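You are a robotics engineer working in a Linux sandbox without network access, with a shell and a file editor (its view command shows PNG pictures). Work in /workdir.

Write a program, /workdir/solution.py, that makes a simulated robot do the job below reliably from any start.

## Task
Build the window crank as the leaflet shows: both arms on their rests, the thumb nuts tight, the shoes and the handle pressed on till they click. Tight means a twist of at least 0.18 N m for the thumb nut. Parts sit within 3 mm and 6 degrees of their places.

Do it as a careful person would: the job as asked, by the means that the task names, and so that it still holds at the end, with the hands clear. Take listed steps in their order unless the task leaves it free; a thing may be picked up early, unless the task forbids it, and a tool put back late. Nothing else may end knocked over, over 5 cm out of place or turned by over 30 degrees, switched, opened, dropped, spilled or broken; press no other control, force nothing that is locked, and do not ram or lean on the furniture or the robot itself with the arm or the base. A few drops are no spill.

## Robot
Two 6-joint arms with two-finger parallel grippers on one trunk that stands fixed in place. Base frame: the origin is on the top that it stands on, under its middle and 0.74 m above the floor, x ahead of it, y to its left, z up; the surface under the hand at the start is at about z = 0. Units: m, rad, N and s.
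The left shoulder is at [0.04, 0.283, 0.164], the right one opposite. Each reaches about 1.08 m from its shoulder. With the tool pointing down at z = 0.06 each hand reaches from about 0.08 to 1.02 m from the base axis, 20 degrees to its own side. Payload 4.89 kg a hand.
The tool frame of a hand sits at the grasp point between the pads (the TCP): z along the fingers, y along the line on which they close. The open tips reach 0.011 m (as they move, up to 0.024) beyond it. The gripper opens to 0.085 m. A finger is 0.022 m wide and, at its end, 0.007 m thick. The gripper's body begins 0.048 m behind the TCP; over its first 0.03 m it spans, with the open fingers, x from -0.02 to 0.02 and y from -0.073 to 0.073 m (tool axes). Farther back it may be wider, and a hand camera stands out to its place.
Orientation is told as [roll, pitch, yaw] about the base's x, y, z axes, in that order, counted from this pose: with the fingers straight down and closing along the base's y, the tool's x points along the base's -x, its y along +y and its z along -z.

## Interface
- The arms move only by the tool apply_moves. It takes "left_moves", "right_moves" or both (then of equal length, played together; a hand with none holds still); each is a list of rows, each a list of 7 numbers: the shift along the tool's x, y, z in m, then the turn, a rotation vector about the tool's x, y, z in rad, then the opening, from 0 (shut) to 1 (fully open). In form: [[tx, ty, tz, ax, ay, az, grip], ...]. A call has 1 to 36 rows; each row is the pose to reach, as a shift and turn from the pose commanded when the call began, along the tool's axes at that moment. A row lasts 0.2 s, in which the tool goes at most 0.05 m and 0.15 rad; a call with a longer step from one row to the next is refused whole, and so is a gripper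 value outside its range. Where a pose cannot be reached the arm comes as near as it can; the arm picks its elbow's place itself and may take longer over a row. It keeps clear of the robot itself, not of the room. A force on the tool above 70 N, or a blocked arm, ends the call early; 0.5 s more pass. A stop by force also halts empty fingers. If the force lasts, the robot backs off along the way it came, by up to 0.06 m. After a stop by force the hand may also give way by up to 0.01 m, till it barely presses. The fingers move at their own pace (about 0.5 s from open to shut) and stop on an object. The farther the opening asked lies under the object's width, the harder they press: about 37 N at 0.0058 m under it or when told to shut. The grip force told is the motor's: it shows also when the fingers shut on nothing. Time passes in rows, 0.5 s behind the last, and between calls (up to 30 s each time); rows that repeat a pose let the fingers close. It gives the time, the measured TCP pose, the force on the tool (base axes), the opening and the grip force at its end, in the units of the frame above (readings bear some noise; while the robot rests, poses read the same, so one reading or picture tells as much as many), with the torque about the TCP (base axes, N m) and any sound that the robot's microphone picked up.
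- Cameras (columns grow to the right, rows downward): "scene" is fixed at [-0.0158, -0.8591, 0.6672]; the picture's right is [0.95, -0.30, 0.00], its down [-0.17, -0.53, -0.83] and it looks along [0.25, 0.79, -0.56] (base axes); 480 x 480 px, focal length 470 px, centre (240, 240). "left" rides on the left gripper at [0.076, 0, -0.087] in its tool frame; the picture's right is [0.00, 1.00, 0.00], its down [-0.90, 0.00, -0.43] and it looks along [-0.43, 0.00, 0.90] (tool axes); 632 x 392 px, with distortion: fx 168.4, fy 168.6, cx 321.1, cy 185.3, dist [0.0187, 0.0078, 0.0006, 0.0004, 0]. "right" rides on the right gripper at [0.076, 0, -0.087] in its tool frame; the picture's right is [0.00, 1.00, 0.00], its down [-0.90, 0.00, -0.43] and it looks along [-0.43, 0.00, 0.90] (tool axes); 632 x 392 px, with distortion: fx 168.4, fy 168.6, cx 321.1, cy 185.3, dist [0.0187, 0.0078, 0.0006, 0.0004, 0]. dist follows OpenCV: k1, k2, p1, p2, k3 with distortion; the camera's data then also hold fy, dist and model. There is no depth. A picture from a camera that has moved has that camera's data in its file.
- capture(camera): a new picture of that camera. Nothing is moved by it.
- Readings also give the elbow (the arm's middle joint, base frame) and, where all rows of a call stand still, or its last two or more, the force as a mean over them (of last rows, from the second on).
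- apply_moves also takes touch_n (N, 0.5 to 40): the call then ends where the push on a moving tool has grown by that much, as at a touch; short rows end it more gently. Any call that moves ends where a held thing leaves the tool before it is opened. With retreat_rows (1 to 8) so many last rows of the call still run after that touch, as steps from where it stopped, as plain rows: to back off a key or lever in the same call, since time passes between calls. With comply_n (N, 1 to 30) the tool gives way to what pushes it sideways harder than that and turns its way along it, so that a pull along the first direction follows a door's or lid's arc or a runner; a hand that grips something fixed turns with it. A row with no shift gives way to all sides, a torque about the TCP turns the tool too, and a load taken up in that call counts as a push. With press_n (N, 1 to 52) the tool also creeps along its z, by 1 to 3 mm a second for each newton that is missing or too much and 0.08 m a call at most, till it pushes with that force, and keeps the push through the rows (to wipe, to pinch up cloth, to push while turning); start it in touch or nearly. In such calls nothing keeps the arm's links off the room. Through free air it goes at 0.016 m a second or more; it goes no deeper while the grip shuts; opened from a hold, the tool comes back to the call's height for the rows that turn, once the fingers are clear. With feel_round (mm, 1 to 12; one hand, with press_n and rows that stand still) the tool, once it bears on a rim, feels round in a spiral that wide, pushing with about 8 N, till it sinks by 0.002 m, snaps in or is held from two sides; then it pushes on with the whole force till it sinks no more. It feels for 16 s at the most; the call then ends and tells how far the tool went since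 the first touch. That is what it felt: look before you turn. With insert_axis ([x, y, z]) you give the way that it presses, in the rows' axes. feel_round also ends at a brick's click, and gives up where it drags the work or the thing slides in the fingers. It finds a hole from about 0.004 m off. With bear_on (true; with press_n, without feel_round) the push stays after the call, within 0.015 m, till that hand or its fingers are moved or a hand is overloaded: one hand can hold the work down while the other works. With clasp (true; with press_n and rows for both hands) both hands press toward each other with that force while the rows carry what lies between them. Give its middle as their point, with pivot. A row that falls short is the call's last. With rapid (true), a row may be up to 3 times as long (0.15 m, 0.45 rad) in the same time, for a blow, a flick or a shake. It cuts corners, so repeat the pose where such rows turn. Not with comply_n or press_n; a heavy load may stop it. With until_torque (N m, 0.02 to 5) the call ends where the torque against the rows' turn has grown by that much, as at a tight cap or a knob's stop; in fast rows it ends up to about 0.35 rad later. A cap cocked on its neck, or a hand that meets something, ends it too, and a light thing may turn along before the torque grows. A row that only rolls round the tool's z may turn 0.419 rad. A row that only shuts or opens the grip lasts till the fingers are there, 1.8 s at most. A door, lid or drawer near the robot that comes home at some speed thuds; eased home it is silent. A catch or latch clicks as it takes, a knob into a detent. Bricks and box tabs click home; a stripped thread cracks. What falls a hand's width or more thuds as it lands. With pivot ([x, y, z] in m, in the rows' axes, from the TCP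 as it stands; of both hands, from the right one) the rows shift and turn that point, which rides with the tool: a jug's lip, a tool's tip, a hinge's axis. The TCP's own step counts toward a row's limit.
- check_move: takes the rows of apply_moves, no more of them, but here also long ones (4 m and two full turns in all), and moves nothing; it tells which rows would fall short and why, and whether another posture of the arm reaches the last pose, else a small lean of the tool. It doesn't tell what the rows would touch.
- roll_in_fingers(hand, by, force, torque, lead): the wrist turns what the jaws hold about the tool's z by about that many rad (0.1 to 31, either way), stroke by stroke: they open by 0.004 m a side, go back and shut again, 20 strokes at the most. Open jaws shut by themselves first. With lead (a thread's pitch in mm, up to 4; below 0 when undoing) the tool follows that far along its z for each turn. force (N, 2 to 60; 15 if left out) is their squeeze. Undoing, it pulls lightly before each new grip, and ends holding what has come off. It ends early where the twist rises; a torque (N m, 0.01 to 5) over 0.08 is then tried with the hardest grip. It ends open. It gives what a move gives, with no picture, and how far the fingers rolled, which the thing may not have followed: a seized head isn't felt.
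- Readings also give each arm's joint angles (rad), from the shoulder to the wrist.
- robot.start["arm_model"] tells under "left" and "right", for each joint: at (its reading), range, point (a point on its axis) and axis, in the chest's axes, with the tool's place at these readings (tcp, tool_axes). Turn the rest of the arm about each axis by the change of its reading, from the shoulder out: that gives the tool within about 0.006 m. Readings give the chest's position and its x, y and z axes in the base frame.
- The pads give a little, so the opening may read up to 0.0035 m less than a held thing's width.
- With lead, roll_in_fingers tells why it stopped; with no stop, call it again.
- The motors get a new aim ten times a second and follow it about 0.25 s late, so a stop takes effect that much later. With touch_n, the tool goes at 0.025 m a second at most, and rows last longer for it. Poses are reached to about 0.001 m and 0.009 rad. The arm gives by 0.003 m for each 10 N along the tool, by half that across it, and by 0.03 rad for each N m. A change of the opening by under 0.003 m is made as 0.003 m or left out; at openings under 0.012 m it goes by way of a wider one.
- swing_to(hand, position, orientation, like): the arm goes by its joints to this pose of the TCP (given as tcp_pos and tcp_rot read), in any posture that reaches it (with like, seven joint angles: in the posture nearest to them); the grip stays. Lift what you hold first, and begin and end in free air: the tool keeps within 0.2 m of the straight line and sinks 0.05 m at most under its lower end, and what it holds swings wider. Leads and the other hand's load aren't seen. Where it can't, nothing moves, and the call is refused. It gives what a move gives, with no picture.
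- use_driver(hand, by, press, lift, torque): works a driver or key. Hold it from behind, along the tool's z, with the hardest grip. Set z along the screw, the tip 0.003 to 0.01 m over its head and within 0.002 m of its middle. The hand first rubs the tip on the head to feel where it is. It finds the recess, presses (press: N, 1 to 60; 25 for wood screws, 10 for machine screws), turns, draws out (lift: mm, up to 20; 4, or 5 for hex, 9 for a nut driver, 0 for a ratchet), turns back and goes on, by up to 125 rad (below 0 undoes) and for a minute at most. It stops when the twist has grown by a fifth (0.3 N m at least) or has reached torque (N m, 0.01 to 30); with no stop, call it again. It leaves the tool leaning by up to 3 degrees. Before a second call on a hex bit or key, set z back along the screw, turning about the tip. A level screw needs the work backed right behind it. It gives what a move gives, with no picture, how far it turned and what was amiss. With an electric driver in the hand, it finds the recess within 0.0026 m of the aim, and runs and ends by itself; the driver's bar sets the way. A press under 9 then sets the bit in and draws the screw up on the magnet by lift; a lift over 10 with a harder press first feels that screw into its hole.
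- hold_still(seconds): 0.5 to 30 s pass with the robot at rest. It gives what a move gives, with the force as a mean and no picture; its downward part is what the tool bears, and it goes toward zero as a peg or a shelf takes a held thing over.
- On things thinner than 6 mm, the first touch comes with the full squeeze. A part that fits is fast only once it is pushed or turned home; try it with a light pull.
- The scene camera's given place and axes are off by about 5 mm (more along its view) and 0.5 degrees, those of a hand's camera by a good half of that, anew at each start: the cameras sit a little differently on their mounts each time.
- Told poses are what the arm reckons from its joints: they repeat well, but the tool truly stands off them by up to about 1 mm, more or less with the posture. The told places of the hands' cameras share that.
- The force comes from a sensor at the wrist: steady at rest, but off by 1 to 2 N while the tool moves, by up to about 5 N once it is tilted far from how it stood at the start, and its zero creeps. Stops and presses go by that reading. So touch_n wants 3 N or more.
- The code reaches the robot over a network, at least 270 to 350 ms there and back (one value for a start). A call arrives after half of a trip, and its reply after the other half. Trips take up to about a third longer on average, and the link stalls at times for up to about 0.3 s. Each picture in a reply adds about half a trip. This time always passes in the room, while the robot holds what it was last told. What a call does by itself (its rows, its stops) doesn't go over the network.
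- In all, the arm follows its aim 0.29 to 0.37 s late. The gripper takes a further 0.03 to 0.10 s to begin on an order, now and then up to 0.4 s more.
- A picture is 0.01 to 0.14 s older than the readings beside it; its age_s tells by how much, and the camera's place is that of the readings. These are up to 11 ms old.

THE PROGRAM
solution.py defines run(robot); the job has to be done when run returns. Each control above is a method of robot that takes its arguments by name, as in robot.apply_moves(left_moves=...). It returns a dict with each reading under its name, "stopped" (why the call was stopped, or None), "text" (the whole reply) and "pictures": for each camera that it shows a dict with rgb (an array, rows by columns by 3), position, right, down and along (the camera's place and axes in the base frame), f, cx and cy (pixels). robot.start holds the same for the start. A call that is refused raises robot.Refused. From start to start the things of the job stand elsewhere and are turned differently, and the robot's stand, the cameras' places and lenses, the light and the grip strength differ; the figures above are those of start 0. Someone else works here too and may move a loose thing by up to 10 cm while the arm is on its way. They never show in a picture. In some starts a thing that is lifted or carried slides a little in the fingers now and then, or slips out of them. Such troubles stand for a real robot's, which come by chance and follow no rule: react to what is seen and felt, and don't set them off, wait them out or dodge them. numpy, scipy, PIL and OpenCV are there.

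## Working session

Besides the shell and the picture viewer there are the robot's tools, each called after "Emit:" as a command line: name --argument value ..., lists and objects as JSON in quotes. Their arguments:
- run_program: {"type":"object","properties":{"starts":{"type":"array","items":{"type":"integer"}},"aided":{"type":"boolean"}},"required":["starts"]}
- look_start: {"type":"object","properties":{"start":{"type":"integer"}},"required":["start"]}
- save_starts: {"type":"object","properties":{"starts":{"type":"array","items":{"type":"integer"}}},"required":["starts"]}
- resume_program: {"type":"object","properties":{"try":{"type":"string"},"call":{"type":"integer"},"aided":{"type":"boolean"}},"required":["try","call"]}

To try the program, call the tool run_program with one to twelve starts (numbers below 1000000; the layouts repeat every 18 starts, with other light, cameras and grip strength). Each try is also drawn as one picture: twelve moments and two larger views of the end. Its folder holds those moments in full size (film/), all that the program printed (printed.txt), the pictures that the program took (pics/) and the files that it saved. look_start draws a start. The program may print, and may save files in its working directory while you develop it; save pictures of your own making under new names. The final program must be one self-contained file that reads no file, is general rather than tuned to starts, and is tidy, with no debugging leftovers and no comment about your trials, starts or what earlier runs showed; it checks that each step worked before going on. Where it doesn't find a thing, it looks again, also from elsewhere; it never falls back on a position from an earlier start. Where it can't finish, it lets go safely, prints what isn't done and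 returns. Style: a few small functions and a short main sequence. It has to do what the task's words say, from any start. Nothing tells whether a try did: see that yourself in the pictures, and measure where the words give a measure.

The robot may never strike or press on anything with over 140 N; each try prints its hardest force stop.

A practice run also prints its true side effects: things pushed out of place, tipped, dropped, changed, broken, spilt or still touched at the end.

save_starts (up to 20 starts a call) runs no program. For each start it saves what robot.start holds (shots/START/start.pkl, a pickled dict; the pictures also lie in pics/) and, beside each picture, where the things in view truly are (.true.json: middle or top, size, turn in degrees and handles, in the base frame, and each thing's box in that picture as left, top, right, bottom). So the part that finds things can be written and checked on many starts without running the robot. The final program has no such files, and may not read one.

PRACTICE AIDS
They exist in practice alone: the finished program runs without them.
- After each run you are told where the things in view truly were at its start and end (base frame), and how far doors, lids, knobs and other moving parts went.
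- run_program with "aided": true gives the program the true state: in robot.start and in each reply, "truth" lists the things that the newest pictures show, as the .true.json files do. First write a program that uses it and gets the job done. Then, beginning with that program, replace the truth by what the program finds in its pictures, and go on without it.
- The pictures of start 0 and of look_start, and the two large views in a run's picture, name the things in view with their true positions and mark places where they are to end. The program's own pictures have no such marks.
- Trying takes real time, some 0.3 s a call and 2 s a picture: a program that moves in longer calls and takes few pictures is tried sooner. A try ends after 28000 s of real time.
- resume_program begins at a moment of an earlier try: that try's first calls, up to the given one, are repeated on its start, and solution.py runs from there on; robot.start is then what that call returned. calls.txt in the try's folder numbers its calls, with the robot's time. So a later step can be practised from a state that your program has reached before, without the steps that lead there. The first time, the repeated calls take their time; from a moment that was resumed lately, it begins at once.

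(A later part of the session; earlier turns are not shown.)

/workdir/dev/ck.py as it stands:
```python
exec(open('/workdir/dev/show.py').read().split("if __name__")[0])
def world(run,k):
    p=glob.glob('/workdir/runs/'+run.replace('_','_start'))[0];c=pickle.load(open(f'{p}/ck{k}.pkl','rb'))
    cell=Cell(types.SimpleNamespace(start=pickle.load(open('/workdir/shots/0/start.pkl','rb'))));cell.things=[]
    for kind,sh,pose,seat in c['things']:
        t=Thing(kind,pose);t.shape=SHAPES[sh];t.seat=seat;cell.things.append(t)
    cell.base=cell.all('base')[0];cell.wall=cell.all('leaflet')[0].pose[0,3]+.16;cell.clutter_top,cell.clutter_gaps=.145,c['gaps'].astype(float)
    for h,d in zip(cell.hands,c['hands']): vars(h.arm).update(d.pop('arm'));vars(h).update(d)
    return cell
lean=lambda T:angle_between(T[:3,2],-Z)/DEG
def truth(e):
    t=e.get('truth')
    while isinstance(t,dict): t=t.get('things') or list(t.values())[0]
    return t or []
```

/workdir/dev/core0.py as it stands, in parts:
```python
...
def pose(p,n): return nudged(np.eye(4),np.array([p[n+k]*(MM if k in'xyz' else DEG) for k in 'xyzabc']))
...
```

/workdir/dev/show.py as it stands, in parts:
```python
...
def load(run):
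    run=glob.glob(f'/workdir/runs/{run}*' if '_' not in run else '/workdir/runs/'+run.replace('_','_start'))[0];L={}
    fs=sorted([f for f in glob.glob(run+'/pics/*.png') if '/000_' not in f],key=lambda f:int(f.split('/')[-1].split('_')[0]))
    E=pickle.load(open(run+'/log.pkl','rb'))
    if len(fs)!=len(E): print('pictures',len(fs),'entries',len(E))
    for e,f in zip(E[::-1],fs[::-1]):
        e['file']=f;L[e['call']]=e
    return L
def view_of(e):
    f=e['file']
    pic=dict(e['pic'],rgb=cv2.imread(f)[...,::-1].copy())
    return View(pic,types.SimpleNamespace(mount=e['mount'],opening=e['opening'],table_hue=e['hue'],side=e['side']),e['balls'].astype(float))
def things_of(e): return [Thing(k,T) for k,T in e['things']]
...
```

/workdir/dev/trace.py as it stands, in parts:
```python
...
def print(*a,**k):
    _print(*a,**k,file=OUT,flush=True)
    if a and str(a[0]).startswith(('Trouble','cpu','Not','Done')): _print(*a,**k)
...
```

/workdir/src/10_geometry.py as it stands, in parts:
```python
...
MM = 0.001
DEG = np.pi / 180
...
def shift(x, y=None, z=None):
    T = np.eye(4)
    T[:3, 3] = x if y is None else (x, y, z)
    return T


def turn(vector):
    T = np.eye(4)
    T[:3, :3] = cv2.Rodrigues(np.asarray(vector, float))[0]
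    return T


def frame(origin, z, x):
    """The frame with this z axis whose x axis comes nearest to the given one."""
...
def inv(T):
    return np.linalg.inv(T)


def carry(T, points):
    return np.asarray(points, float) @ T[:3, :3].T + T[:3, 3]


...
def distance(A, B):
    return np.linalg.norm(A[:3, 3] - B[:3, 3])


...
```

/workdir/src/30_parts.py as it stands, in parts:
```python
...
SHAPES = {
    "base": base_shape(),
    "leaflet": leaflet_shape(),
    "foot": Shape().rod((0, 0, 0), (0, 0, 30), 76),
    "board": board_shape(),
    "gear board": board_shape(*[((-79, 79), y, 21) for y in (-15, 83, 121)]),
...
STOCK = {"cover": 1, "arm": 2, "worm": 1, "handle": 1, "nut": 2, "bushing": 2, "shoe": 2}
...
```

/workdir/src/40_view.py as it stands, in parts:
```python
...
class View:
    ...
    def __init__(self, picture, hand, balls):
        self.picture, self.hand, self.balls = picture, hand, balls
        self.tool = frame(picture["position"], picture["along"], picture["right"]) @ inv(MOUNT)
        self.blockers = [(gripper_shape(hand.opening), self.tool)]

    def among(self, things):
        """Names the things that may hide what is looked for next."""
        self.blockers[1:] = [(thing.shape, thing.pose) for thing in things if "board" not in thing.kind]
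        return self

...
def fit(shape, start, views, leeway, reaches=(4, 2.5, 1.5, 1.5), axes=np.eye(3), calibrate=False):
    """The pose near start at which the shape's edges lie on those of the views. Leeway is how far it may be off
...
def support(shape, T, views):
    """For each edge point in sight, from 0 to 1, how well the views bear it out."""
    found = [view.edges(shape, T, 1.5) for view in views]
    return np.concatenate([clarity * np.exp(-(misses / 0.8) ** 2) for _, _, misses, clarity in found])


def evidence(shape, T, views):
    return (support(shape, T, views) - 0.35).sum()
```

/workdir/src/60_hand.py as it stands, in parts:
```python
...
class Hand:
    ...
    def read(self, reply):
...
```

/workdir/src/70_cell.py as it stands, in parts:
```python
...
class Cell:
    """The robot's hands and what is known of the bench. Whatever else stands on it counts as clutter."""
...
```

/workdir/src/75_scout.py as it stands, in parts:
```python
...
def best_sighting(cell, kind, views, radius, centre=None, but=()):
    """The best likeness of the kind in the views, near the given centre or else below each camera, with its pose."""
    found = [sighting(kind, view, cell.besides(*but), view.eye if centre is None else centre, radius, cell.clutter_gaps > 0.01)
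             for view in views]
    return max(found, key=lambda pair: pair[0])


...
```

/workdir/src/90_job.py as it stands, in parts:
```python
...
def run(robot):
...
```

```bash
cd /workdir; cat > /tmp/t.py <<'E'
exec(open('/workdir/dev/ck.py').read())
for s in range(54,72):
    L=load(('023_%d' if s<60 else '025_%d')%s);cs=sorted(L);E=[L[c] for c in cs]
    b=[t for e in E for t in truth(e) if 'base' in t['name']][0];B=shift(*b['centre'][:2],0)@turn(b['yaw']*DEG*Z)
    views=[view_of(e) for e in E[:6] if len(e['things'])==2]
    cell=Cell(types.SimpleNamespace(start=pickle.load(open('/workdir/shots/0/start.pkl','rb'))));cell.things=things_of(E[0])
    sc,T0=best_sighting(cell,'base',views,.36);sh=SHAPES['base'];views=[v.among(cell.things) for v in views]
    poses=[fit(sh,T0@shift(d*MM,0,0),views,(6,8,.1,.1,.1,3),(4,3,2)) for d in range(-72,73,8)]
    ev=np.array([evidence(sh,T,views) for T in poses]);err=np.array([carry(inv(B),T[:3,3])[0]*1e3 for T in poses]);k=ev.argmax();far=abs(err-err[k])>5
    old=dict(E[len(views)]['things'])['base'];cal=dict(E[min(18,len(E)-1)]['things']).get('base',old)
    print(s,f"sc{sc:.2f} sight{carry(inv(B),T0[:3,3])[:2]*1e3} old{carry(inv(B),old[:3,3])[:2]*1e3} cal{carry(inv(B),cal[:3,3])[:2]*1e3} new{carry(inv(B),poses[k][:3,3])[:2]*1e3} ev{ev[k]:.0f} next{ev[far].max():.0f}({err[far][ev[far].argmax()]:.0f})")
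E
./py /tmp/t.py
```

```text
54 sc0.81 sight[ 1. -1.] old[ 0.2 -1.7] cal[-0.8  0.9] new[ 0.2 -1.7] ev546 next77(20)
55 sc0.71 sight[-5.  -1.1] old[-3.2 -2.9] cal[ 0.  -0.2] new[-3.2 -2.9] ev444 next275(-10)
56 sc0.73 sight[-4.   2.1] old[-4.7  0.7] cal[0.1 0.9] new[-4.7  0.7] ev345 next63(3)
57 sc0.62 sight[4.8 1.8] old[2.8 2.2] cal[0.8 0.2] new[2.8 2.2] ev-95 next-250(-7)
58 sc0.69 sight[ 2.5 -1.3] old[-0.  -0.4] cal[-0.3  0.3] new[-0.  -0.4] ev112 next-151(-9)
59 sc0.63 sight[7.  0.6] old[2.2 1.2] cal[0.2 1.3] new[2.2 1.2] ev116 next82(-3)
60 sc0.74 sight[-6.1  2.9] old[-5.7 -0.7] cal[-0.9 -0.6] new[-5.7 -0.7] ev108 next-20(-13)
61 sc0.66 sight[-2.1 -0.8] old[-4.7  0.6] cal[-0.1 -0.5] new[-4.7  0.6] ev-180 next-305(4)
62 sc0.78 sight[ 7. -3.] old[ 5.4 -0.2] cal[0.4 1.3] new[ 5.4 -0.2] ev-224 next-310(11)
63 sc0.62 sight[ 0.6 -2.1] old[-0.8 -1.8] cal[-0.1  0.2] new[-0.8 -1.8] ev-201 next-521(5)
64 sc0.70 sight[3.9 3.1] old[-2.6  2.1] cal[-0.5  0.6] new[-2.6  2.1] ev-55 next-189(-9)
65 sc0.68 sight[-1.   0.1] old[1.5 1. ] cal[ 0.4 -0.4] new[3.3 1.2] ev34 next-293(14)
66 sc0.61 sight[-2. -1.] old[-1.4 -0. ] cal[-0.6  0.1] new[-1.4 -0. ] ev186 next11(-7)
67 sc0.66 sight[-3.9 -1.2] old[-1.1 -2.5] cal[-0.9 -2.4] new[ 1.2 -2.6] ev-204 next-331(10)
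68 sc0.68 sight[-18.4  -1.1] old[-17.1  -0.7] cal[-14.1   0.1] new[ 0.7 -0.5] ev106 next-137(10)
69 sc0.71 sight[-1.5 -1.7] old[-4.2 -0.3] cal[ 0.3 -0. ] new[ 5.3 -0.4] ev366 next263(-4)
70 sc0.67 sight[ 0.1 -2. ] old[-5.2 -0.3] cal[-0.3 -1.2] new[-5.2 -0.3] ev556 next102(9)
71 sc0.64 sight[-1.  -4.9] old[-2.4 -3.5] cal[-2.1 -4.6] new[ 2.5 -2.5] ev-484 next-612(-8)
```

```bash
cd /workdir; grep -h "sits" runs/02[35]_start*/trace.txt | awk '{k=$2; v=$NF; a[k]=a[k]" "v} END{for(k in a) print k, a[k]}'; ./py dev/show.py 025_61 461:240:all:t 464:200:all 466:200:all 461:240:n:t 464:200:n 466:200:n
```

```text
bushing  0.60 0.58 0.60 0.55 0.51 0.50 0.69 0.79 0.76 0.71 0.81 0.44 0.52 0.74 0.77
nut  0.77 0.78 0.80 0.77 0.73 0.80 0.73 0.77 0.73 0.79
shoe  0.60 0.70 0.43 0.61 0.41 0.62 0.70 0.59 0.70
arm  0.77 0.74 0.76 0.69 0.35 0.47 0.80 0.77 0.76 0.76 0.75 0.64
worm  0.50 0.55 0.55 0.57 0.54 0.56 0.54 0.26 0.22 0.24 0.52 0.51
handle  0.55 0.30 0.31 0.28 0.53
cover  0.69 0.70 0.77 0.72 0.70 0.78
```

View /tmp/a.png

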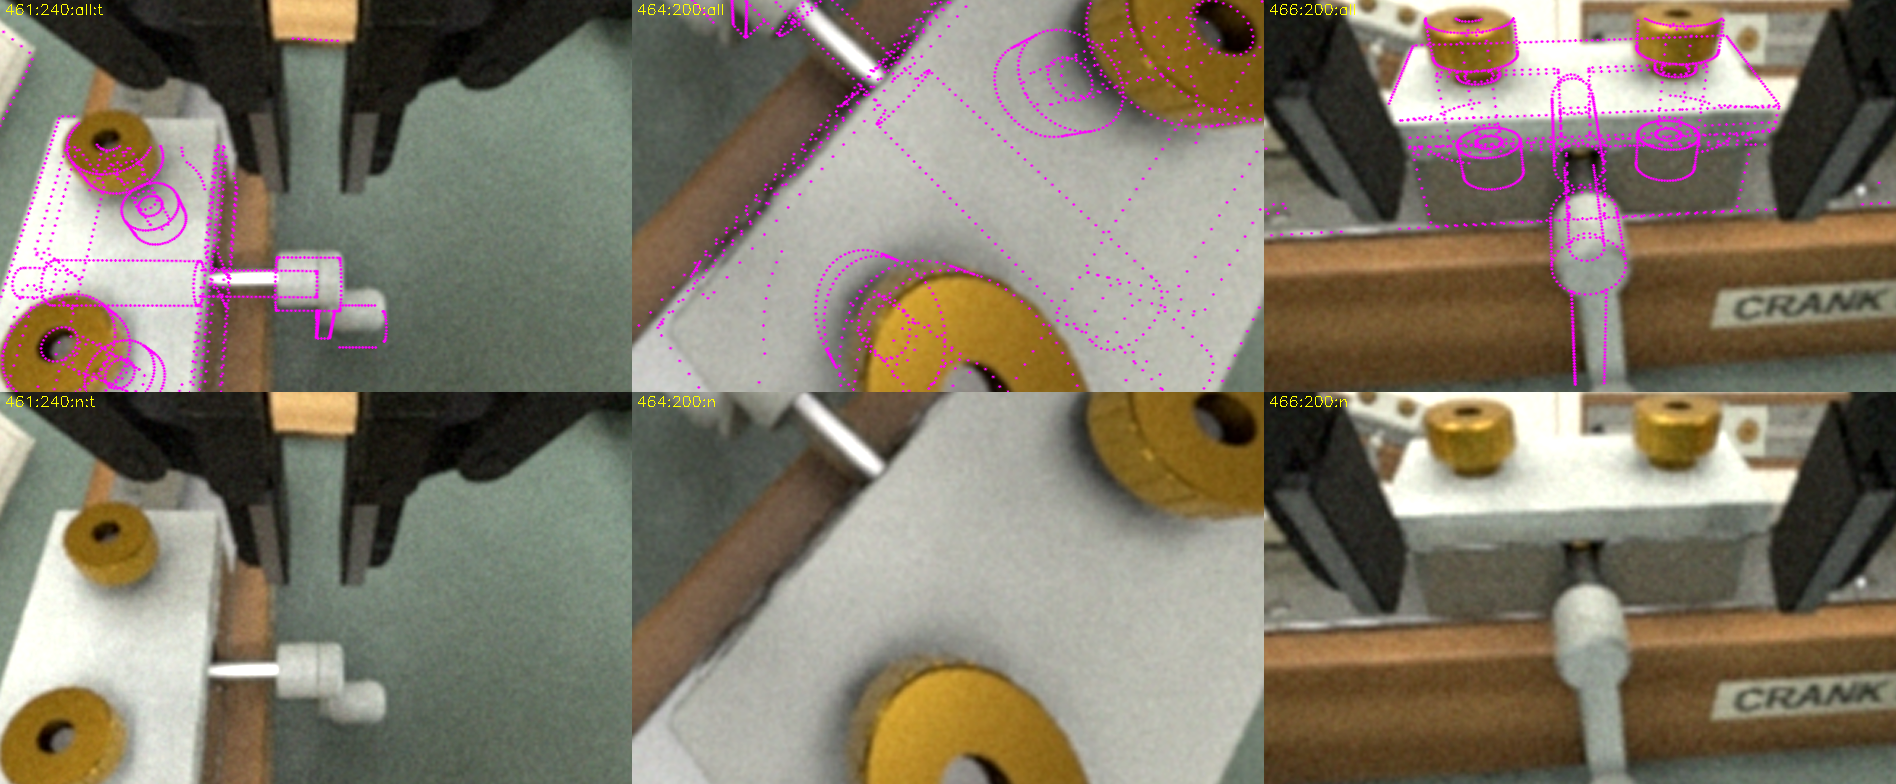

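```bash
cd /workdir; cat > /tmp/t.py <<'E'
exec(open('/workdir/dev/ck.py').read())
R=collections.defaultdict(list)
for run in('023_55','023_57','025_60','025_61','025_63','025_69'):
    L=load(run);p='/workdir/runs/'+run.replace('_','_start');k=max(int(f.split('ck')[-1][:-4]) for f in glob.glob(p+'/ck*.pkl'));cell=world(run,k)
    seats=[(t.kind,t.seat) for t in cell.things if t.seat is not None]
    if not any(k=='handle' for k,_ in seats): seats.append(('handle',frame([0, -0.052, 0.08], X, -Z)))
    for c,e in L.items():
        th=things_of(e);b=[t for t in th if t.kind=='base']
        if not b or c<30: continue
        v=None
        for kind,seat in seats:
            S=b[0].pose@cell.hands[e['side']=='right'].skew@seat
            if any(t.kind==kind and distance(t.pose,S)<.06 for t in th): continue
            eye=e['pic']['position']
            if np.linalg.norm(eye-S[:3,3])>.19: continue
            v=v or view_of(e).among(th)
            sh=SHAPES[kind];B=b[0].pose
            Ts=[fit(sh,S@turn(a*DEG*Y),[v],(1.5,1.5,2,1,4 if kind=='handle' else 1,1.5),axes=B[:3,:3]) for a in (range(-24,25,8) if kind=='handle' else [0])]
            f=max((support(sh,T,[v]) for T in Ts),key=lambda f:f.sum()/max(len(f),10))
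            if len(f)>=10: R[kind].append(f.mean())
for k,v in R.items(): print(k,len(v),np.round(np.percentile(v,[50,90,97,100])*100))
L=load('025_61');cell=world('025_61',15)
for c in(461,464,466):
    e=L[c];th=things_of(e);h=[t for t in th if t.kind=='handle'][0];v=view_of(e).among([t for t in th if t is not h]);B=dict(e['things'])['base']
    print([round(support(h.shape,fit(h.shape,h.pose@turn(a*DEG*Y),[v],(1.5,1.5,2,1,4,1.5),axes=B[:3,:3]),[v]).mean(),2) for a in range(-24,25,8)])
E
./py /tmp/t.py | sed 's/np.float64//g'
```

```text
shoe 48 [16. 28. 30. 33.]
handle 130 [ 3. 13. 68. 74.]
nut 178 [10. 15. 17. 25.]
cover 78 [40. 68. 72. 76.]
arm 114 [ 9. 16. 18. 56.]
bushing 69 [ 9. 23. 24. 30.]
worm 19 [ 7. 12. 13. 13.]
[(0.49), (0.41), (0.47), (0.31), (0.31), (0.31), (0.25)]
[(0.26), (0.42), (0.46), (0.32), (0.48), (0.54), (0.42)]
[(0.31), (0.51), (0.51), (0.52), (0.29), (0.31), (0.27)]
```

```bash
cd /workdir; sed -n '/== step 7 /,$p' runs/025_start64/trace.txt | head -48 | cut -c1-200; grep -n "does not go down" -B8 runs/025_start64/trace.txt | cut -c1-200
```

```text
== step 7 at call 293
thumb nut on
 #297 inspect nut True [ 376.4 -491.4   11.5] tilt0 2s ERR[ 0.4 -0.4 -0.6] t0/0
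  plan nut 0s right cost0.3 lean0/0 goal[371.9 -49.5 110.9] tilt0
  #300 refit nut d[-0.2 -0.6 -0.4] r[ 0.  0. -0.] s0.75 ERR[ 0.2 -1.  -1. ] t0/0
  #304 refit nut held d[-0.4  0.5  0. ] r[-0.1 -0.1  0. ] s0.82 ERR[-1.3 -0.3  1.1] t1/0
  #305 picked o25.5
  #308 refit base d[ 0.6 -0.5  0.1] r[0.  0.  0.1] s0.55 ERR[ 0.6 -0.6 -0.1] t0/0
  #308 HOLD nut x0 d[ 0.3 -0.4  0.5] r[-0.1  0.1  0. ] ev7>44 ERR[-0.3 -0.3  1.3] t1/0 0s
  #314 apply r {'touch_n': 5} p[372.  -51.  136.3] f[ 0.4 -0.3  0.6] o25.3 stopped in row 13 (right hand): touch
  #315 apply r {'press_n': 8, 'feel_round': 4} p[371.8 -51.1 135.9] f[-0.4 -1.4  0.6] o25.3 the right tool went since the first touch: [-0.0002, -0.0001, -0.0003] | stopped in row 2 (right hand): it s
  #316 roll_ r {} p[370.9 -51.1 131.6] f[-0.1 -0.5 -0.1] o38.4 fingers rolled: 18.326 | strokes: 7
  #317 roll_ r {} p[370.9 -51.2 127.8] f[ 0.1 -0.7 -0.2] o38.4 fingers rolled: 15.708 | strokes: 6
  #318 roll_ r {} p[371.  -50.8 125.2] f[-0.1 -0.5 -0.2] o38.4 fingers rolled: 8.133 | strokes: 7 | stopped: the twist at the wrist rose to the torque asked for
  #321 refit base d[-0.7 -0.4  0. ] r[0.  0.  0.1] s0.59 ERR[-0.1 -1.  -0.1] t0/0
   sits nut [-1.6 -0.9 -2.7] [-0.3  0.1 -0. ] 0.73
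== step 8 at call 321
thumb nut on
 #326 inspect nut True [ 237.5 -491.3   11.5] tilt0 2s ERR[ 0.5 -0.3 -0.6] t0/0
  plan nut 0s None
  plan nut 1s right cost1.0 lean15/15 goal[ 340.  -592.    11.9] tilt0
  #329 refit nut d[-0.   0.1 -0.1] r[0. 0. 0.] s0.61 ERR[ 0.5 -0.2 -0.7] t0/0
Trouble: the fingers did not close on the nut
 #342 inspect nut True [ 237.4 -491.3   11.3] tilt0 2s ERR[ 0.4 -0.3 -0.8] t0/0
  plan nut 0s None
  plan nut 1s right cost1.0 lean15/15 goal[ 340.  -591.3   11.9] tilt0
  #345 refit nut d[-0.   0.3 -0. ] r[0. 0. 0.] s0.66 ERR[ 0.4  0.  -0.9] t0/0
Trouble: the fingers did not close on the nut
 #358 inspect nut True [ 237.5 -491.5   11.7] tilt0 2s ERR[ 0.5 -0.5 -0.4] t0/0
  plan nut 0s None
  plan nut 1s right cost0.6 lean15/15 goal[ 340.  -591.4   11.9] tilt0
  #361 refit nut d[-0.1  0.2 -0.1] r[0. 0. 0.] s0.63 ERR[ 0.4 -0.2 -0.6] t0/0
  #365 refit nut held d[-0.2 -0.1  0. ] r[-0.   0.3  0.1] s0.58 ERR[ 0.2 -0.4  0.5] t0/0
  #366 picked o25.5
 #375 inspect nut True [ 340.4 -591.7   11.5] tilt0 2s ERR[ 0.4  0.3 -0.6] t0/0
  plan nut 0s right cost0.3 lean0/0 goal[ 370.3 -112.8  110.5] tilt0
  #378 refit nut d[-0.  -0.3 -0. ] r[-0. -0.  0.] s0.71 ERR[ 0.4  0.  -0.6] t0/0
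  #382 refit nut held d[-0.2 -0.3  0. ] r[-0.  -0.2 -0. ] s0.53 ERR[-0.6 -0.   0.7] t1/0
  #383 picked o26.0
  #385 refit base d[0.4 0.1 0.3] r[0.  0.  0.1] s0.52 ERR[ 0.1 -0.3 -0.4] t0/0
  #385 HOLD nut x-0 d[-0.  -0.5  0.4] r[-0.1  0.5 -0. ] ev22>38 ERR[-1.  -0.4  0.4] t1/1 0s
  #389 apply r {'touch_n': 5} p[ 370.6 -113.4  136.4] f[-0.5 -0.9  0. ] o25.5 stopped in row 13 (right hand): touch
  #390 apply r {'press_n': 8, 'feel_round': 4} p[ 371.7 -114.2  133.6] f[-11.4  -8.4   9.8] o25.3 the right tool went since the first touch: [0.0011, -0.001, -0.0029]
Trouble: the nut does not sit on its stud's end
  #391 apply r {} p[ 374.6 -112.6  176.5] f[ 0.  -0.7 -0.2] o0.0 stopped in row 5 (right hand): the held thing left the tool
Trouble: the nut slipped out of the fingers
 #394 inspect nut False [ 375.2 -113.5   12. ] tilt0 2s ERR[   2.2   16.5 -107.1] t0/0
 #396 notice 0s sho[270 328] sho[260 228] han[ 218 -386]
72-  plan arm 0s right cost0.1 lean0/0 goal[ 371.  -113.1   77.4] tilt0
73-  #210 refit arm d[ 0.  -0.3 -0.2] r[ 0.  -0.   0.5] s0.85 ERR[ 0.9 -0.4 -0.5] t0/0
74-  #214 refit arm held d[-0.4  0.4 -0. ] r[-0.1  0.1 -0.2] s0.78 ERR[ 0.5 -0.   0.5] t0/0
75-  #215 picked o17.7
76-  #218 refit base d[-0.9 -1.3 -0. ] r[ 0. -0. -0.] s0.70 ERR[-0.4 -2.1  0. ] t0/0
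77-  #218 HOLD arm x52 d[ 0.8 -0.3 -0.3] r[-0.   1.5 -0.2] ev42>60 ERR[ 1.5 -0.6  0.6] t0/1 1s
78-  #225 apply r {'touch_n': 8} p[ 370.6 -165.5  122.6] f[-0.7  2.7  1.1] o17.7 stopped in row 7 (right hand): touch
79-   short 21.5
80:Trouble: the arm does not go down to its seat
```

```bash
cd /workdir; for f in runs/02[235]_start*/trace.txt; do grep -A7 "HOLD nut" $f | grep -E "HOLD nut|apply|roll" | sed -E 's/the (left|right) tool went since the first touch://; s/stopped in row [0-9]+ \((left|right) hand\)://; s/\{[^}]*\}//; s/ +/ /g; s/fingers rolled//; s/HOLD nut.*ERR/\nERR/;s/apply [lr]//;s/roll_ [lr]/R/;s/#[0-9]+//g; s/p\[[^ ]* [^ ]* /z/; s/ \| strokes: [0-9]+//; s/it sank and bears.*/SANK/; s/stopped: the twist.*/TW/' | tr '\n' ' ' | sed 's/ERR/\nERR/g' | cut -c1-300; done | grep ERR
```

```text
ERR[-1.4 -0.3 0.8] t0/1 0s    z136.4] f[ 0. 0.4 -0.1] o25.2 touch    z136.1] f[0.1 0.8 0.9] o25.2 [0.0, -0.0002, -0.0003] | SANK   R z131.1] f[-0.1 0. -0.2] o38.0 : 18.5   R z127.4] f[-0.1 0. 0.4] o38.0 : 15.708   R z126.3] f[-0.3 0.2 0.4] o38.4 : 3.543 | TW    
ERR[-1.5 0.3 0.7] t0/1 0s    z136.9] f[-0.1 0.2 0.9] o25.6 touch    z136.4] f[-0.3 0.6 1.1] o25.6 [0.0002, -0.0001, -0.0004] | SANK   R z132.8] f[-0.2 -0.1 0.2] o38.4 : 18.326   R z128.8] f[-0.2 -0.2 0.2] o38.4 : 15.708   R z127. ] f[-0.2 -0.4 0.8] o38.0 : 3.543 | TW 
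ERR[-0.4 -0.6 0.4] t1/0 0s    z136.6] f[0. 0.9 1.3] o26.0 touch    z136.5] f[0.4 0.5 1.3] o26.0 [0.0, 0.0, -0.0001] | SANK   R z132.4] f[-0.2 -0.2 1. ] o38.9 : 18.326   R z128.5] f[-0.3 0.3 1. ] o38.4 : 15.708   R z126.3] f[0.1 0. 1.1] o38.9 : 3.997 | TW    
ERR[-0.9 -0.6 0.6] t0/1 0s    z136. ] f[ 0.2 -0.5 1. ] o26.0 touch    z135.9] f[0. 1.5 1.1] o26.0 [-0.0001, -0.0003, -0.0002] | SANK   R z130.7] f[ 0.1 -0.1 0.5] o38.9 : 18.326   R z126.4] f[-0.1 0.1 0.8] o38.0 : 15.708   R z125.2] f[ 0. -0.3 0.8] o38.0 : 3.56 | TW 
ERR[0.4 0.5 0.6] t1/0 0s    z136.4] f[-0.2 -0.8 0.5] o25.5 touch    z136. ] f[-0.4 -0.5 1.2] o25.3 [-0.0001, -0.0001, -0.0003] | SANK   R z132. ] f[-0.8 -0.6 0.3] o38.0 : 18.151   R z127.8] f[-0.4 -0.6 -0.1] o38.0 : 15.708   R z126.6] f[-0.3 -0.4 0.5] o38.0 : 3.979 | TW    
ERR[0. 0.9 0.7] t1/0 0s    z137.1] f[-0.2 -0.7 0.9] o26.0 touch    z136.9] f[0.3 0.3 1.2] o26.0 [-0.0001, -0.0002, -0.0002] | SANK   R z133.3] f[-0.6 -1.1 -0.2] o38.7 : 18.326   R z129.8] f[-0.4 -0.7 0.2] o38.7 : 15.708   R z128.5] f[-0.7 -0.5 0.4] o39.3 : 4.067 | TW 
ERR[-1.4 -0.7 1.2] t2/1 0s    z135.7] f[-1.9 1.4 0.5] o25.9 touch   R z130.1] f[ 0. -0.1 -0.4] o39.2 : 18.5   R z126. ] f[ 0.2 0.2 -0.3] o38.2 : 15.708   R z125. ] f[ 0.5 0. -0.7] o38.5 : 3.944 | TW    
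ERR[-0.7 0.2 0.5] t1/3 0s    z136.7] f[ 0.7 0.6 -0.1] o25.6 touch    z136. ] f[1.2 0.6 0.3] o25.2 [0.0002, -0.0002, -0.0006] | SANK   R z129.7] f[ 0.8 0.5 -0.3] o38.5 : 18.151   R z125.7] f[ 1. 0. -0.7] o38.5 : 15.708   R z125.7] f[ 0.7 0.2 -0.3] o38.5 : 3.962 | TW 
ERR[0. 0.1 0.8] t1/1 0s    z136.7] f[ 0.5 -0.5 0.5] o25.1 touch    z136.3] f[0.2 0.9 1.2] o25.1 [0.0001, -0.0002, -0.0004] | SANK   R z132.2] f[ 0.3 -0.1 0.4] o38.4 : 18.326   R z127.8] f[0.3 0.1 0.4] o38.4 : 15.708   R z124.9] f[ 0.1 -0.4 0.5] o38.4 : 7.697 | TW    
ERR[ 3.2 -0.9 2.4] t180/4 0s    z139.8] f[-0.4 -0.4 -0.1] o25.5 touch    z126.4] f[-0.2 0.4 1.9] o25.1 [-0.0024, -0.0037, -0.0128] | SANK   R z136.6] f[ 0.5 -0.3 0.5] o16.0 : 15.184 | stopped: the grip shut on nothing   R z140.2] f[ 0. -0.4 0. ] o23.9 : 18.85   R z141.9] f[-0.2 -0.6 0.2] o0.0 : 0.0 
ERR[-0.8 -0.2 0.3] t1/1 0s    z137.7] f[ 0.5 -0.1 0.3] o25.2 touch    z137.3] f[0.3 0.6 0.9] o25.2 [0.0, -0.0002, -0.0004] | SANK   R z132.3] f[0.2 0.2 0.2] o38.4 : 18.5   R z128.3] f[0.2 0. 0.1] o38.4 : 15.708   R z126.6] f[ 0.2 -0.1 0.2] o38.4 : 3.543 | TW    
ERR[-0.5 0.3 -0. ] t0/1 0s    z137.1] f[ 0.7 -0.1 0.2] o26.0 touch    z136.3] f[-1.1 0.5 0.1] o26.0 [0.0002, 0.0, -0.0007] | SANK   R z133.2] f[-0.2 -0.2 0.3] o38.8 : 18.326   R z130.3] f[-0.2 -0.2 0.4] o39.6 : 15.708   R z128.6] f[-0.1 -0.3 0.6] o38.4 : 7.819 | TW 
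ERR[-0.8 0.1 0.4] t1/1 0s    z135.2] f[0.2 0.4 1.7] o25.8 head pan, tilt: [0.023, 1.122] | touch    z135. ] f[0.6 0.8 1.7] o25.8 [-0.0001, -0.0002, -0.0002] | head pan, tilt: [0.023, 1.122] | SANK   R z130.3] f[0.5 0.5 1.1] o38.4 head pan, tilt: [0.023, 1.122] | : 18.326   R z126.9] f[ 0.1 -0.1 1.1]
ERR[-0.9 0.2 1.1] t1/1 0s    z136.7] f[ 0.1 -0.2 0.8] o25.5 head pan, tilt: [0.023, 1.122] | touch    z136.4] f[-0.2 1.4 0.6] o25.5 [0.0, -0.0003, -0.0003] | head pan, tilt: [0.023, 1.122] | SANK   R z132.4] f[0.3 0.2 0.3] o38.1 head pan, tilt: [0.023, 1.122] | : 18.5   R z129.5] f[-0.1 0.2 0.5] o38
ERR[-0.7 -0.1 0.6] t0/1 0s    z136.6] f[-0.6 0.6 -0.1] o25.2 touch    z136.4] f[-0.7 1.2 -0.2] o25.2 [-0.0001, -0.0001, -0.0002] | SANK   R z132.4] f[-0.1 -0.4 0. ] o38.4 : 18.326   R z129.3] f[-0.2 0. -0.7] o38.4 : 15.708   R z127.8] f[ 0.1 0.5 -0.2] o38.4 : 3.997 | TW    
ERR[-0.5 -0.1 1. ] t1/2 0s    z-107.9 136.6] f[ 1.8 1. -0.8] o26.0 touch    z-108. 136.4] f[-0.9 0.6 -0.1] o25.6 [-0.0002, -0.0002, -0.0002] | SANK   R z-107.5 133.1] f[ 0.1 -0.1 -0.2] o39.2 : 18.5   R z-108.1 128.6] f[-0.3 -0.1 -0.5] o38.0 : 15.708   R z-107.6 126.7] f[-0.4 0.5 -0.3] o38.0 : 3.997 
ERR[-0.8 0.1 1.4] t1/2 0s    z136.2] f[1.5 0.9 0.8] o26.0 head pan, tilt: [0.056, 1.115] | touch    z136.1] f[0. 0.6 0.4] o26.0 [-0.0001, 0.0002, -0.0001] | head pan, tilt: [0.056, 1.115] | SANK   R z130.2] f[ 0.5 0. -0.2] o38.4 head pan, tilt: [0.056, 1.115] | : 18.326   R z125.5] f[0.7 0. 0. ] o38
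ERR[-0.4 -0. 1.2] t0/3 0s    z138.2] f[0.5 0.6 0.6] o25.2 head pan, tilt: [0.056, 1.115] | touch    z138. ] f[ 0.6 -0.1 -0.2] o25.2 [-0.0002, 0.0001, -0.0002] | head pan, tilt: [0.056, 1.115] | SANK   R z133.4] f[ 1. 0.3 -0.7] o38.4 head pan, tilt: [0.056, 1.115] | : 18.326   R z129.7] f[ 0.7 0.6 -0
ERR[-0.3 -0.3 1.3] t1/0 0s    z136.3] f[ 0.4 -0.3 0.6] o25.3 touch    z135.9] f[-0.4 -1.4 0.6] o25.3 [-0.0002, -0.0001, -0.0003] | SANK   R z131.6] f[-0.1 -0.5 -0.1] o38.4 : 18.326   R z127.8] f[ 0.1 -0.7 -0.2] o38.4 : 15.708   R z125.2] f[-0.1 -0.5 -0.2] o38.4 : 8.133 | TW    
ERR[-1. -0.4 0.4] t1/1 0s    z-113.4 136.4] f[-0.5 -0.9 0. ] o25.5 touch    z-114.2 133.6] f[-11.4 -8.4 9.8] o25.3 [0.0011, -0.001, -0.0029]    z-112.6 176.5] f[ 0. -0.7 -0.2] o0.0 the held thing left the tool 
ERR[ 0.5 -0.4 1.3] t0/0 0s    z136.3] f[-0.4 -0.6 0.5] o26.0 touch    z135.9] f[-0.9 -0.1 0.6] o26.0 [0.0, -0.0002, -0.0004] | SANK   R z130.6] f[-0.1 -0.3 0.7] o39.6 : 18.326   R z127.3] f[-0.2 0. 0.4] o38.8 : 15.708   R z126.2] f[-1. -0.9 0.4] o39.2 : 3.997 | TW 
ERR[-0.6 0. 0.5] t0/2 0s    z136.9] f[-0.1 -0.5 -0.2] o25.6 touch    z136.4] f[0.2 0.7 0.2] o25.2 [-0.0003, -0.0006, -0.0005] | SANK   R z133.2] f[-0.1 -0.6 0.4] o38.4 : 18.5   R z127.8] f[ 0.3 -0.3 0.2] o38.4 : 15.708   R z127. ] f[-0.2 -0.7 0.3] o38.4 : 3.543 | TW    
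ERR[-1.2 -0.7 0.8] t1/1 0s    z-101.4 135.9] f[ 4.5 -0.3 -1. ] o25.2 touch   R z-102.2 130.4] f[ 0. -0.1 0.3] o38.4 : 18.326   R z-101.7 127.4] f[ 0.3 -0.1 -0.1] o38.4 : 15.708   R z-101.9 125.4] f[ 0.5 -0.1 0.2] o38.4 : 11.362   R z-102.5 125.1] f[ 0.3 -0.1 -0.1] o38.4 : 10.437   R z-102.4 124.9] f
```

```bash
cd /workdir; grep -H "left the tool" runs/0[12]*_start*/trace.txt | sed -E 's/runs\///; s/\/trace.txt//; s/stopped in//; s/the held thing.*//' | cut -c1-150; grep -c "picked" runs/02[2-5]_start*/trace.txt | sed -E 's/runs\///; s/\/trace.txt//' | tr '\n' ' '; echo;  sed -n '/== step 1 /,$p' runs/025_start70/trace.txt | head -24 | cut -c1-200; tail -n 12 runs/025_start70/printed.txt | cut -c1-300
```

```text
023_start58:  #178 apply l {} p[ 329.8 -204.6  120. ] f[-0.1 -0.8  0.3] o0.0  row 5 (left hand): 
023_start58:  #254 apply l {} p[ 369.8 -460.9   57.3] f[-0.5 -1.4 -0.2] o0.0  row 8 (left hand): 
023_start58:  #418 apply l {} p[ 255.3 -129.2  162.5] f[-1.5  0.9  0. ] o0.0  row 8 (left hand): 
023_start59:  #464 apply l {} p[ 291.9 -210.7  153.7] f[-0.5 -0.2  0.2] o0.0 heard: thud |  row 9 (left hand): 
025_start60:  #284 apply r {} p[ 374.  -453.9   95. ] f[-0.2  0.   0.6] o0.0 head pan, tilt: [0.023, 1.122] |  row 4 (right hand): 
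025_start64:  #391 apply r {} p[ 374.6 -112.6  176.5] f[ 0.  -0.7 -0.2] o0.0  row 5 (right hand): 
023_start54:23 023_start55:13 023_start56:11 023_start57:15 023_start58:14 023_start59:16 024_start58:3 025_start60:15 025_start61:15 025_start62:3 025_start63:13 025_start64:12 025_start65:8 025_start66:2 025_start67:0 025_start68:4 025_start69:12 025_start70:2 025_start71:0 
== step 1 at call 47
worm
 #51 inspect worm True [ 400.1 -273.2   24.7] tilt0 2s ERR[-1.1  0.8 -0.3] t90/0
  plan worm 0s left cost-0.0 lean0/0 goal[362.8 -19.5  79.8] tilt0
  #54 refit worm d[ 0.4 -0.3 -0.1] r[-0.  -0.  -1.3] s0.28 ERR[-0.7  0.8 -0.4] t90/0
  #58 refit worm held d[ 0.6 -0.   0. ] r[-0.   0.4 -0.2] s0.41 ERR[-1.1  1.2  0.5] t90/0
  #59 picked o9.7
  #61 refit base d[ 0.4 -0.2 -0.1] r[ 0.  0. -0.] s0.66 ERR[-0.8  0.2 -0.5] t0/0
  #61 HOLD worm x52 d[-0.   0.1  1.6] r[ 0.  -0.1  0.2] ev2>15 ERR[-0.9  0.8  2.4] t90/0 1s
   short -2.4
  #71 refit base d[-0.   0.  -0.1] r[0. 0. 0.] s0.65 ERR[-0.8  0.2 -0.6] t0/0
   sits worm [ 0.2  0.2 -2.1] [0.3 0.  1.1] 0.51
== step 2 at call 71
bushing
 #76 inspect bushing True [203.5 163.8   5.2] tilt0 2s ERR[-0.5 -0.2 -0.8] t0/0
  plan bushing 0s left cost0.6 lean0/0 goal[364.8  11.7  89. ] tilt0
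  #79 refit bushing d[-0.   0.4  0.1] r[-0.  0. -0.] s0.76 ERR[-0.5  0.2 -0.7] t0/0
  #83 refit bushing held d[-0.1 -0.4 -0. ] r[-0.1 -0.4 -0. ] s0.58 ERR[-0.  -1.   0.7] t0/0
  #84 picked o21.9
  #86 refit base d[-0.6  0.2 -0.1] r[-0. -0. -0.] s0.55 ERR[-1.4  0.5 -0.7] t0/0
  #86 HOLD bushing x1 d[ 0.6 -0.3  0.7] r[-0.1 -3.4 -0. ] ev-4>32 ERR[ 0.1 -0.7  1.8] t0/3 0s
   short 15.6
  #96 refit base d[0.2 0.2 0. ] r[-0. -0. -0.] s0.56 ERR[-1.3  0.6 -0.7] t0/0
   sits bushing [-0.5  0.1 -0.5] [ 0.1 -0.2 -0. ] 0.77
Trouble: the right hand was stopped on its way: None
Trouble: the right hand was stopped on its way: None
Trouble: the right hand was stopped on its way: None
Trouble: the right hand was stopped on its way: None
Trouble: the right hand was stopped on its way: None
Trouble: the right hand was stopped on its way: None
Trouble: the right hand was stopped on its way: None
FAILED 3 Trouble('it failed 7 times') 
cpu 39 calls 166
```

```bash
cd /workdir; cat > dev/moved.py <<'E'
exec(open('/workdir/dev/ck.py').read())
for run in sys.argv[1:]:
    E=pickle.load(open('/workdir/runs/'+run.replace('_','_start')+'/log.pkl','rb'));last={};o=[]
    for e in E:
        for t in truth(e):
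            n=t['name']
            if any(k in n for k in STOCK) and 'board' not in n: continue
            p=np.array([*t['centre'],t['yaw']*.002]);key=[k for k in last if k[0]==n and np.linalg.norm(last[k][1][:3]-p[:3])<.13]
            k=key[0] if key else (n,len(last))
            if key and np.linalg.norm(last[k][1]-p)>.0025: o.append(f"{n[:14]} #{last[k][0]}-{e['call']} {(p-last[k][1])[:3]*1e3} {(p-last[k][1])[3]/.002:.0f}deg")
            last[k]=e['call'],p
    print(run,*o,sep=' | ')
E
./py dev/moved.py 023_5{4,5,6,7,8,9} 025_6{0,1,2,3,4,5,6,7,8,9} 025_7{0,1} | cut -c1-500
```

```text
023_54 | crank operator #514-517 [-1. 13.  0.] -4deg
023_55
023_56
023_57
023_58 | crank operator #399-417 [-26.   6.   7.] -3deg | crank operator #417-421 [-37. -76. -18.] 24deg | worm parts boa #417-421 [  4. -30.   0.] 8deg
023_59
025_60
025_61
025_62
025_63 | worm parts boa #61-65 [-2.  5.  0.] -3deg
025_64 | crank operator #385-394 [  2. -16.   0.] 2deg
025_65
025_66 | leaflet #71-73 [3. 5. 0.] 1deg | leaflet #73-75 [-4.  2.  0.] -1deg | leaflet #75-91 [-4.  3.  0.] -1deg | leaflet #104-109 [15.  9.  0.] 0deg | leaflet #118-128 [ 0. 11.  0.] 0deg
025_67
025_68
025_69
025_70 | worm parts boa #54-58 [-2.  5.  0.] -2deg
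025_71
```

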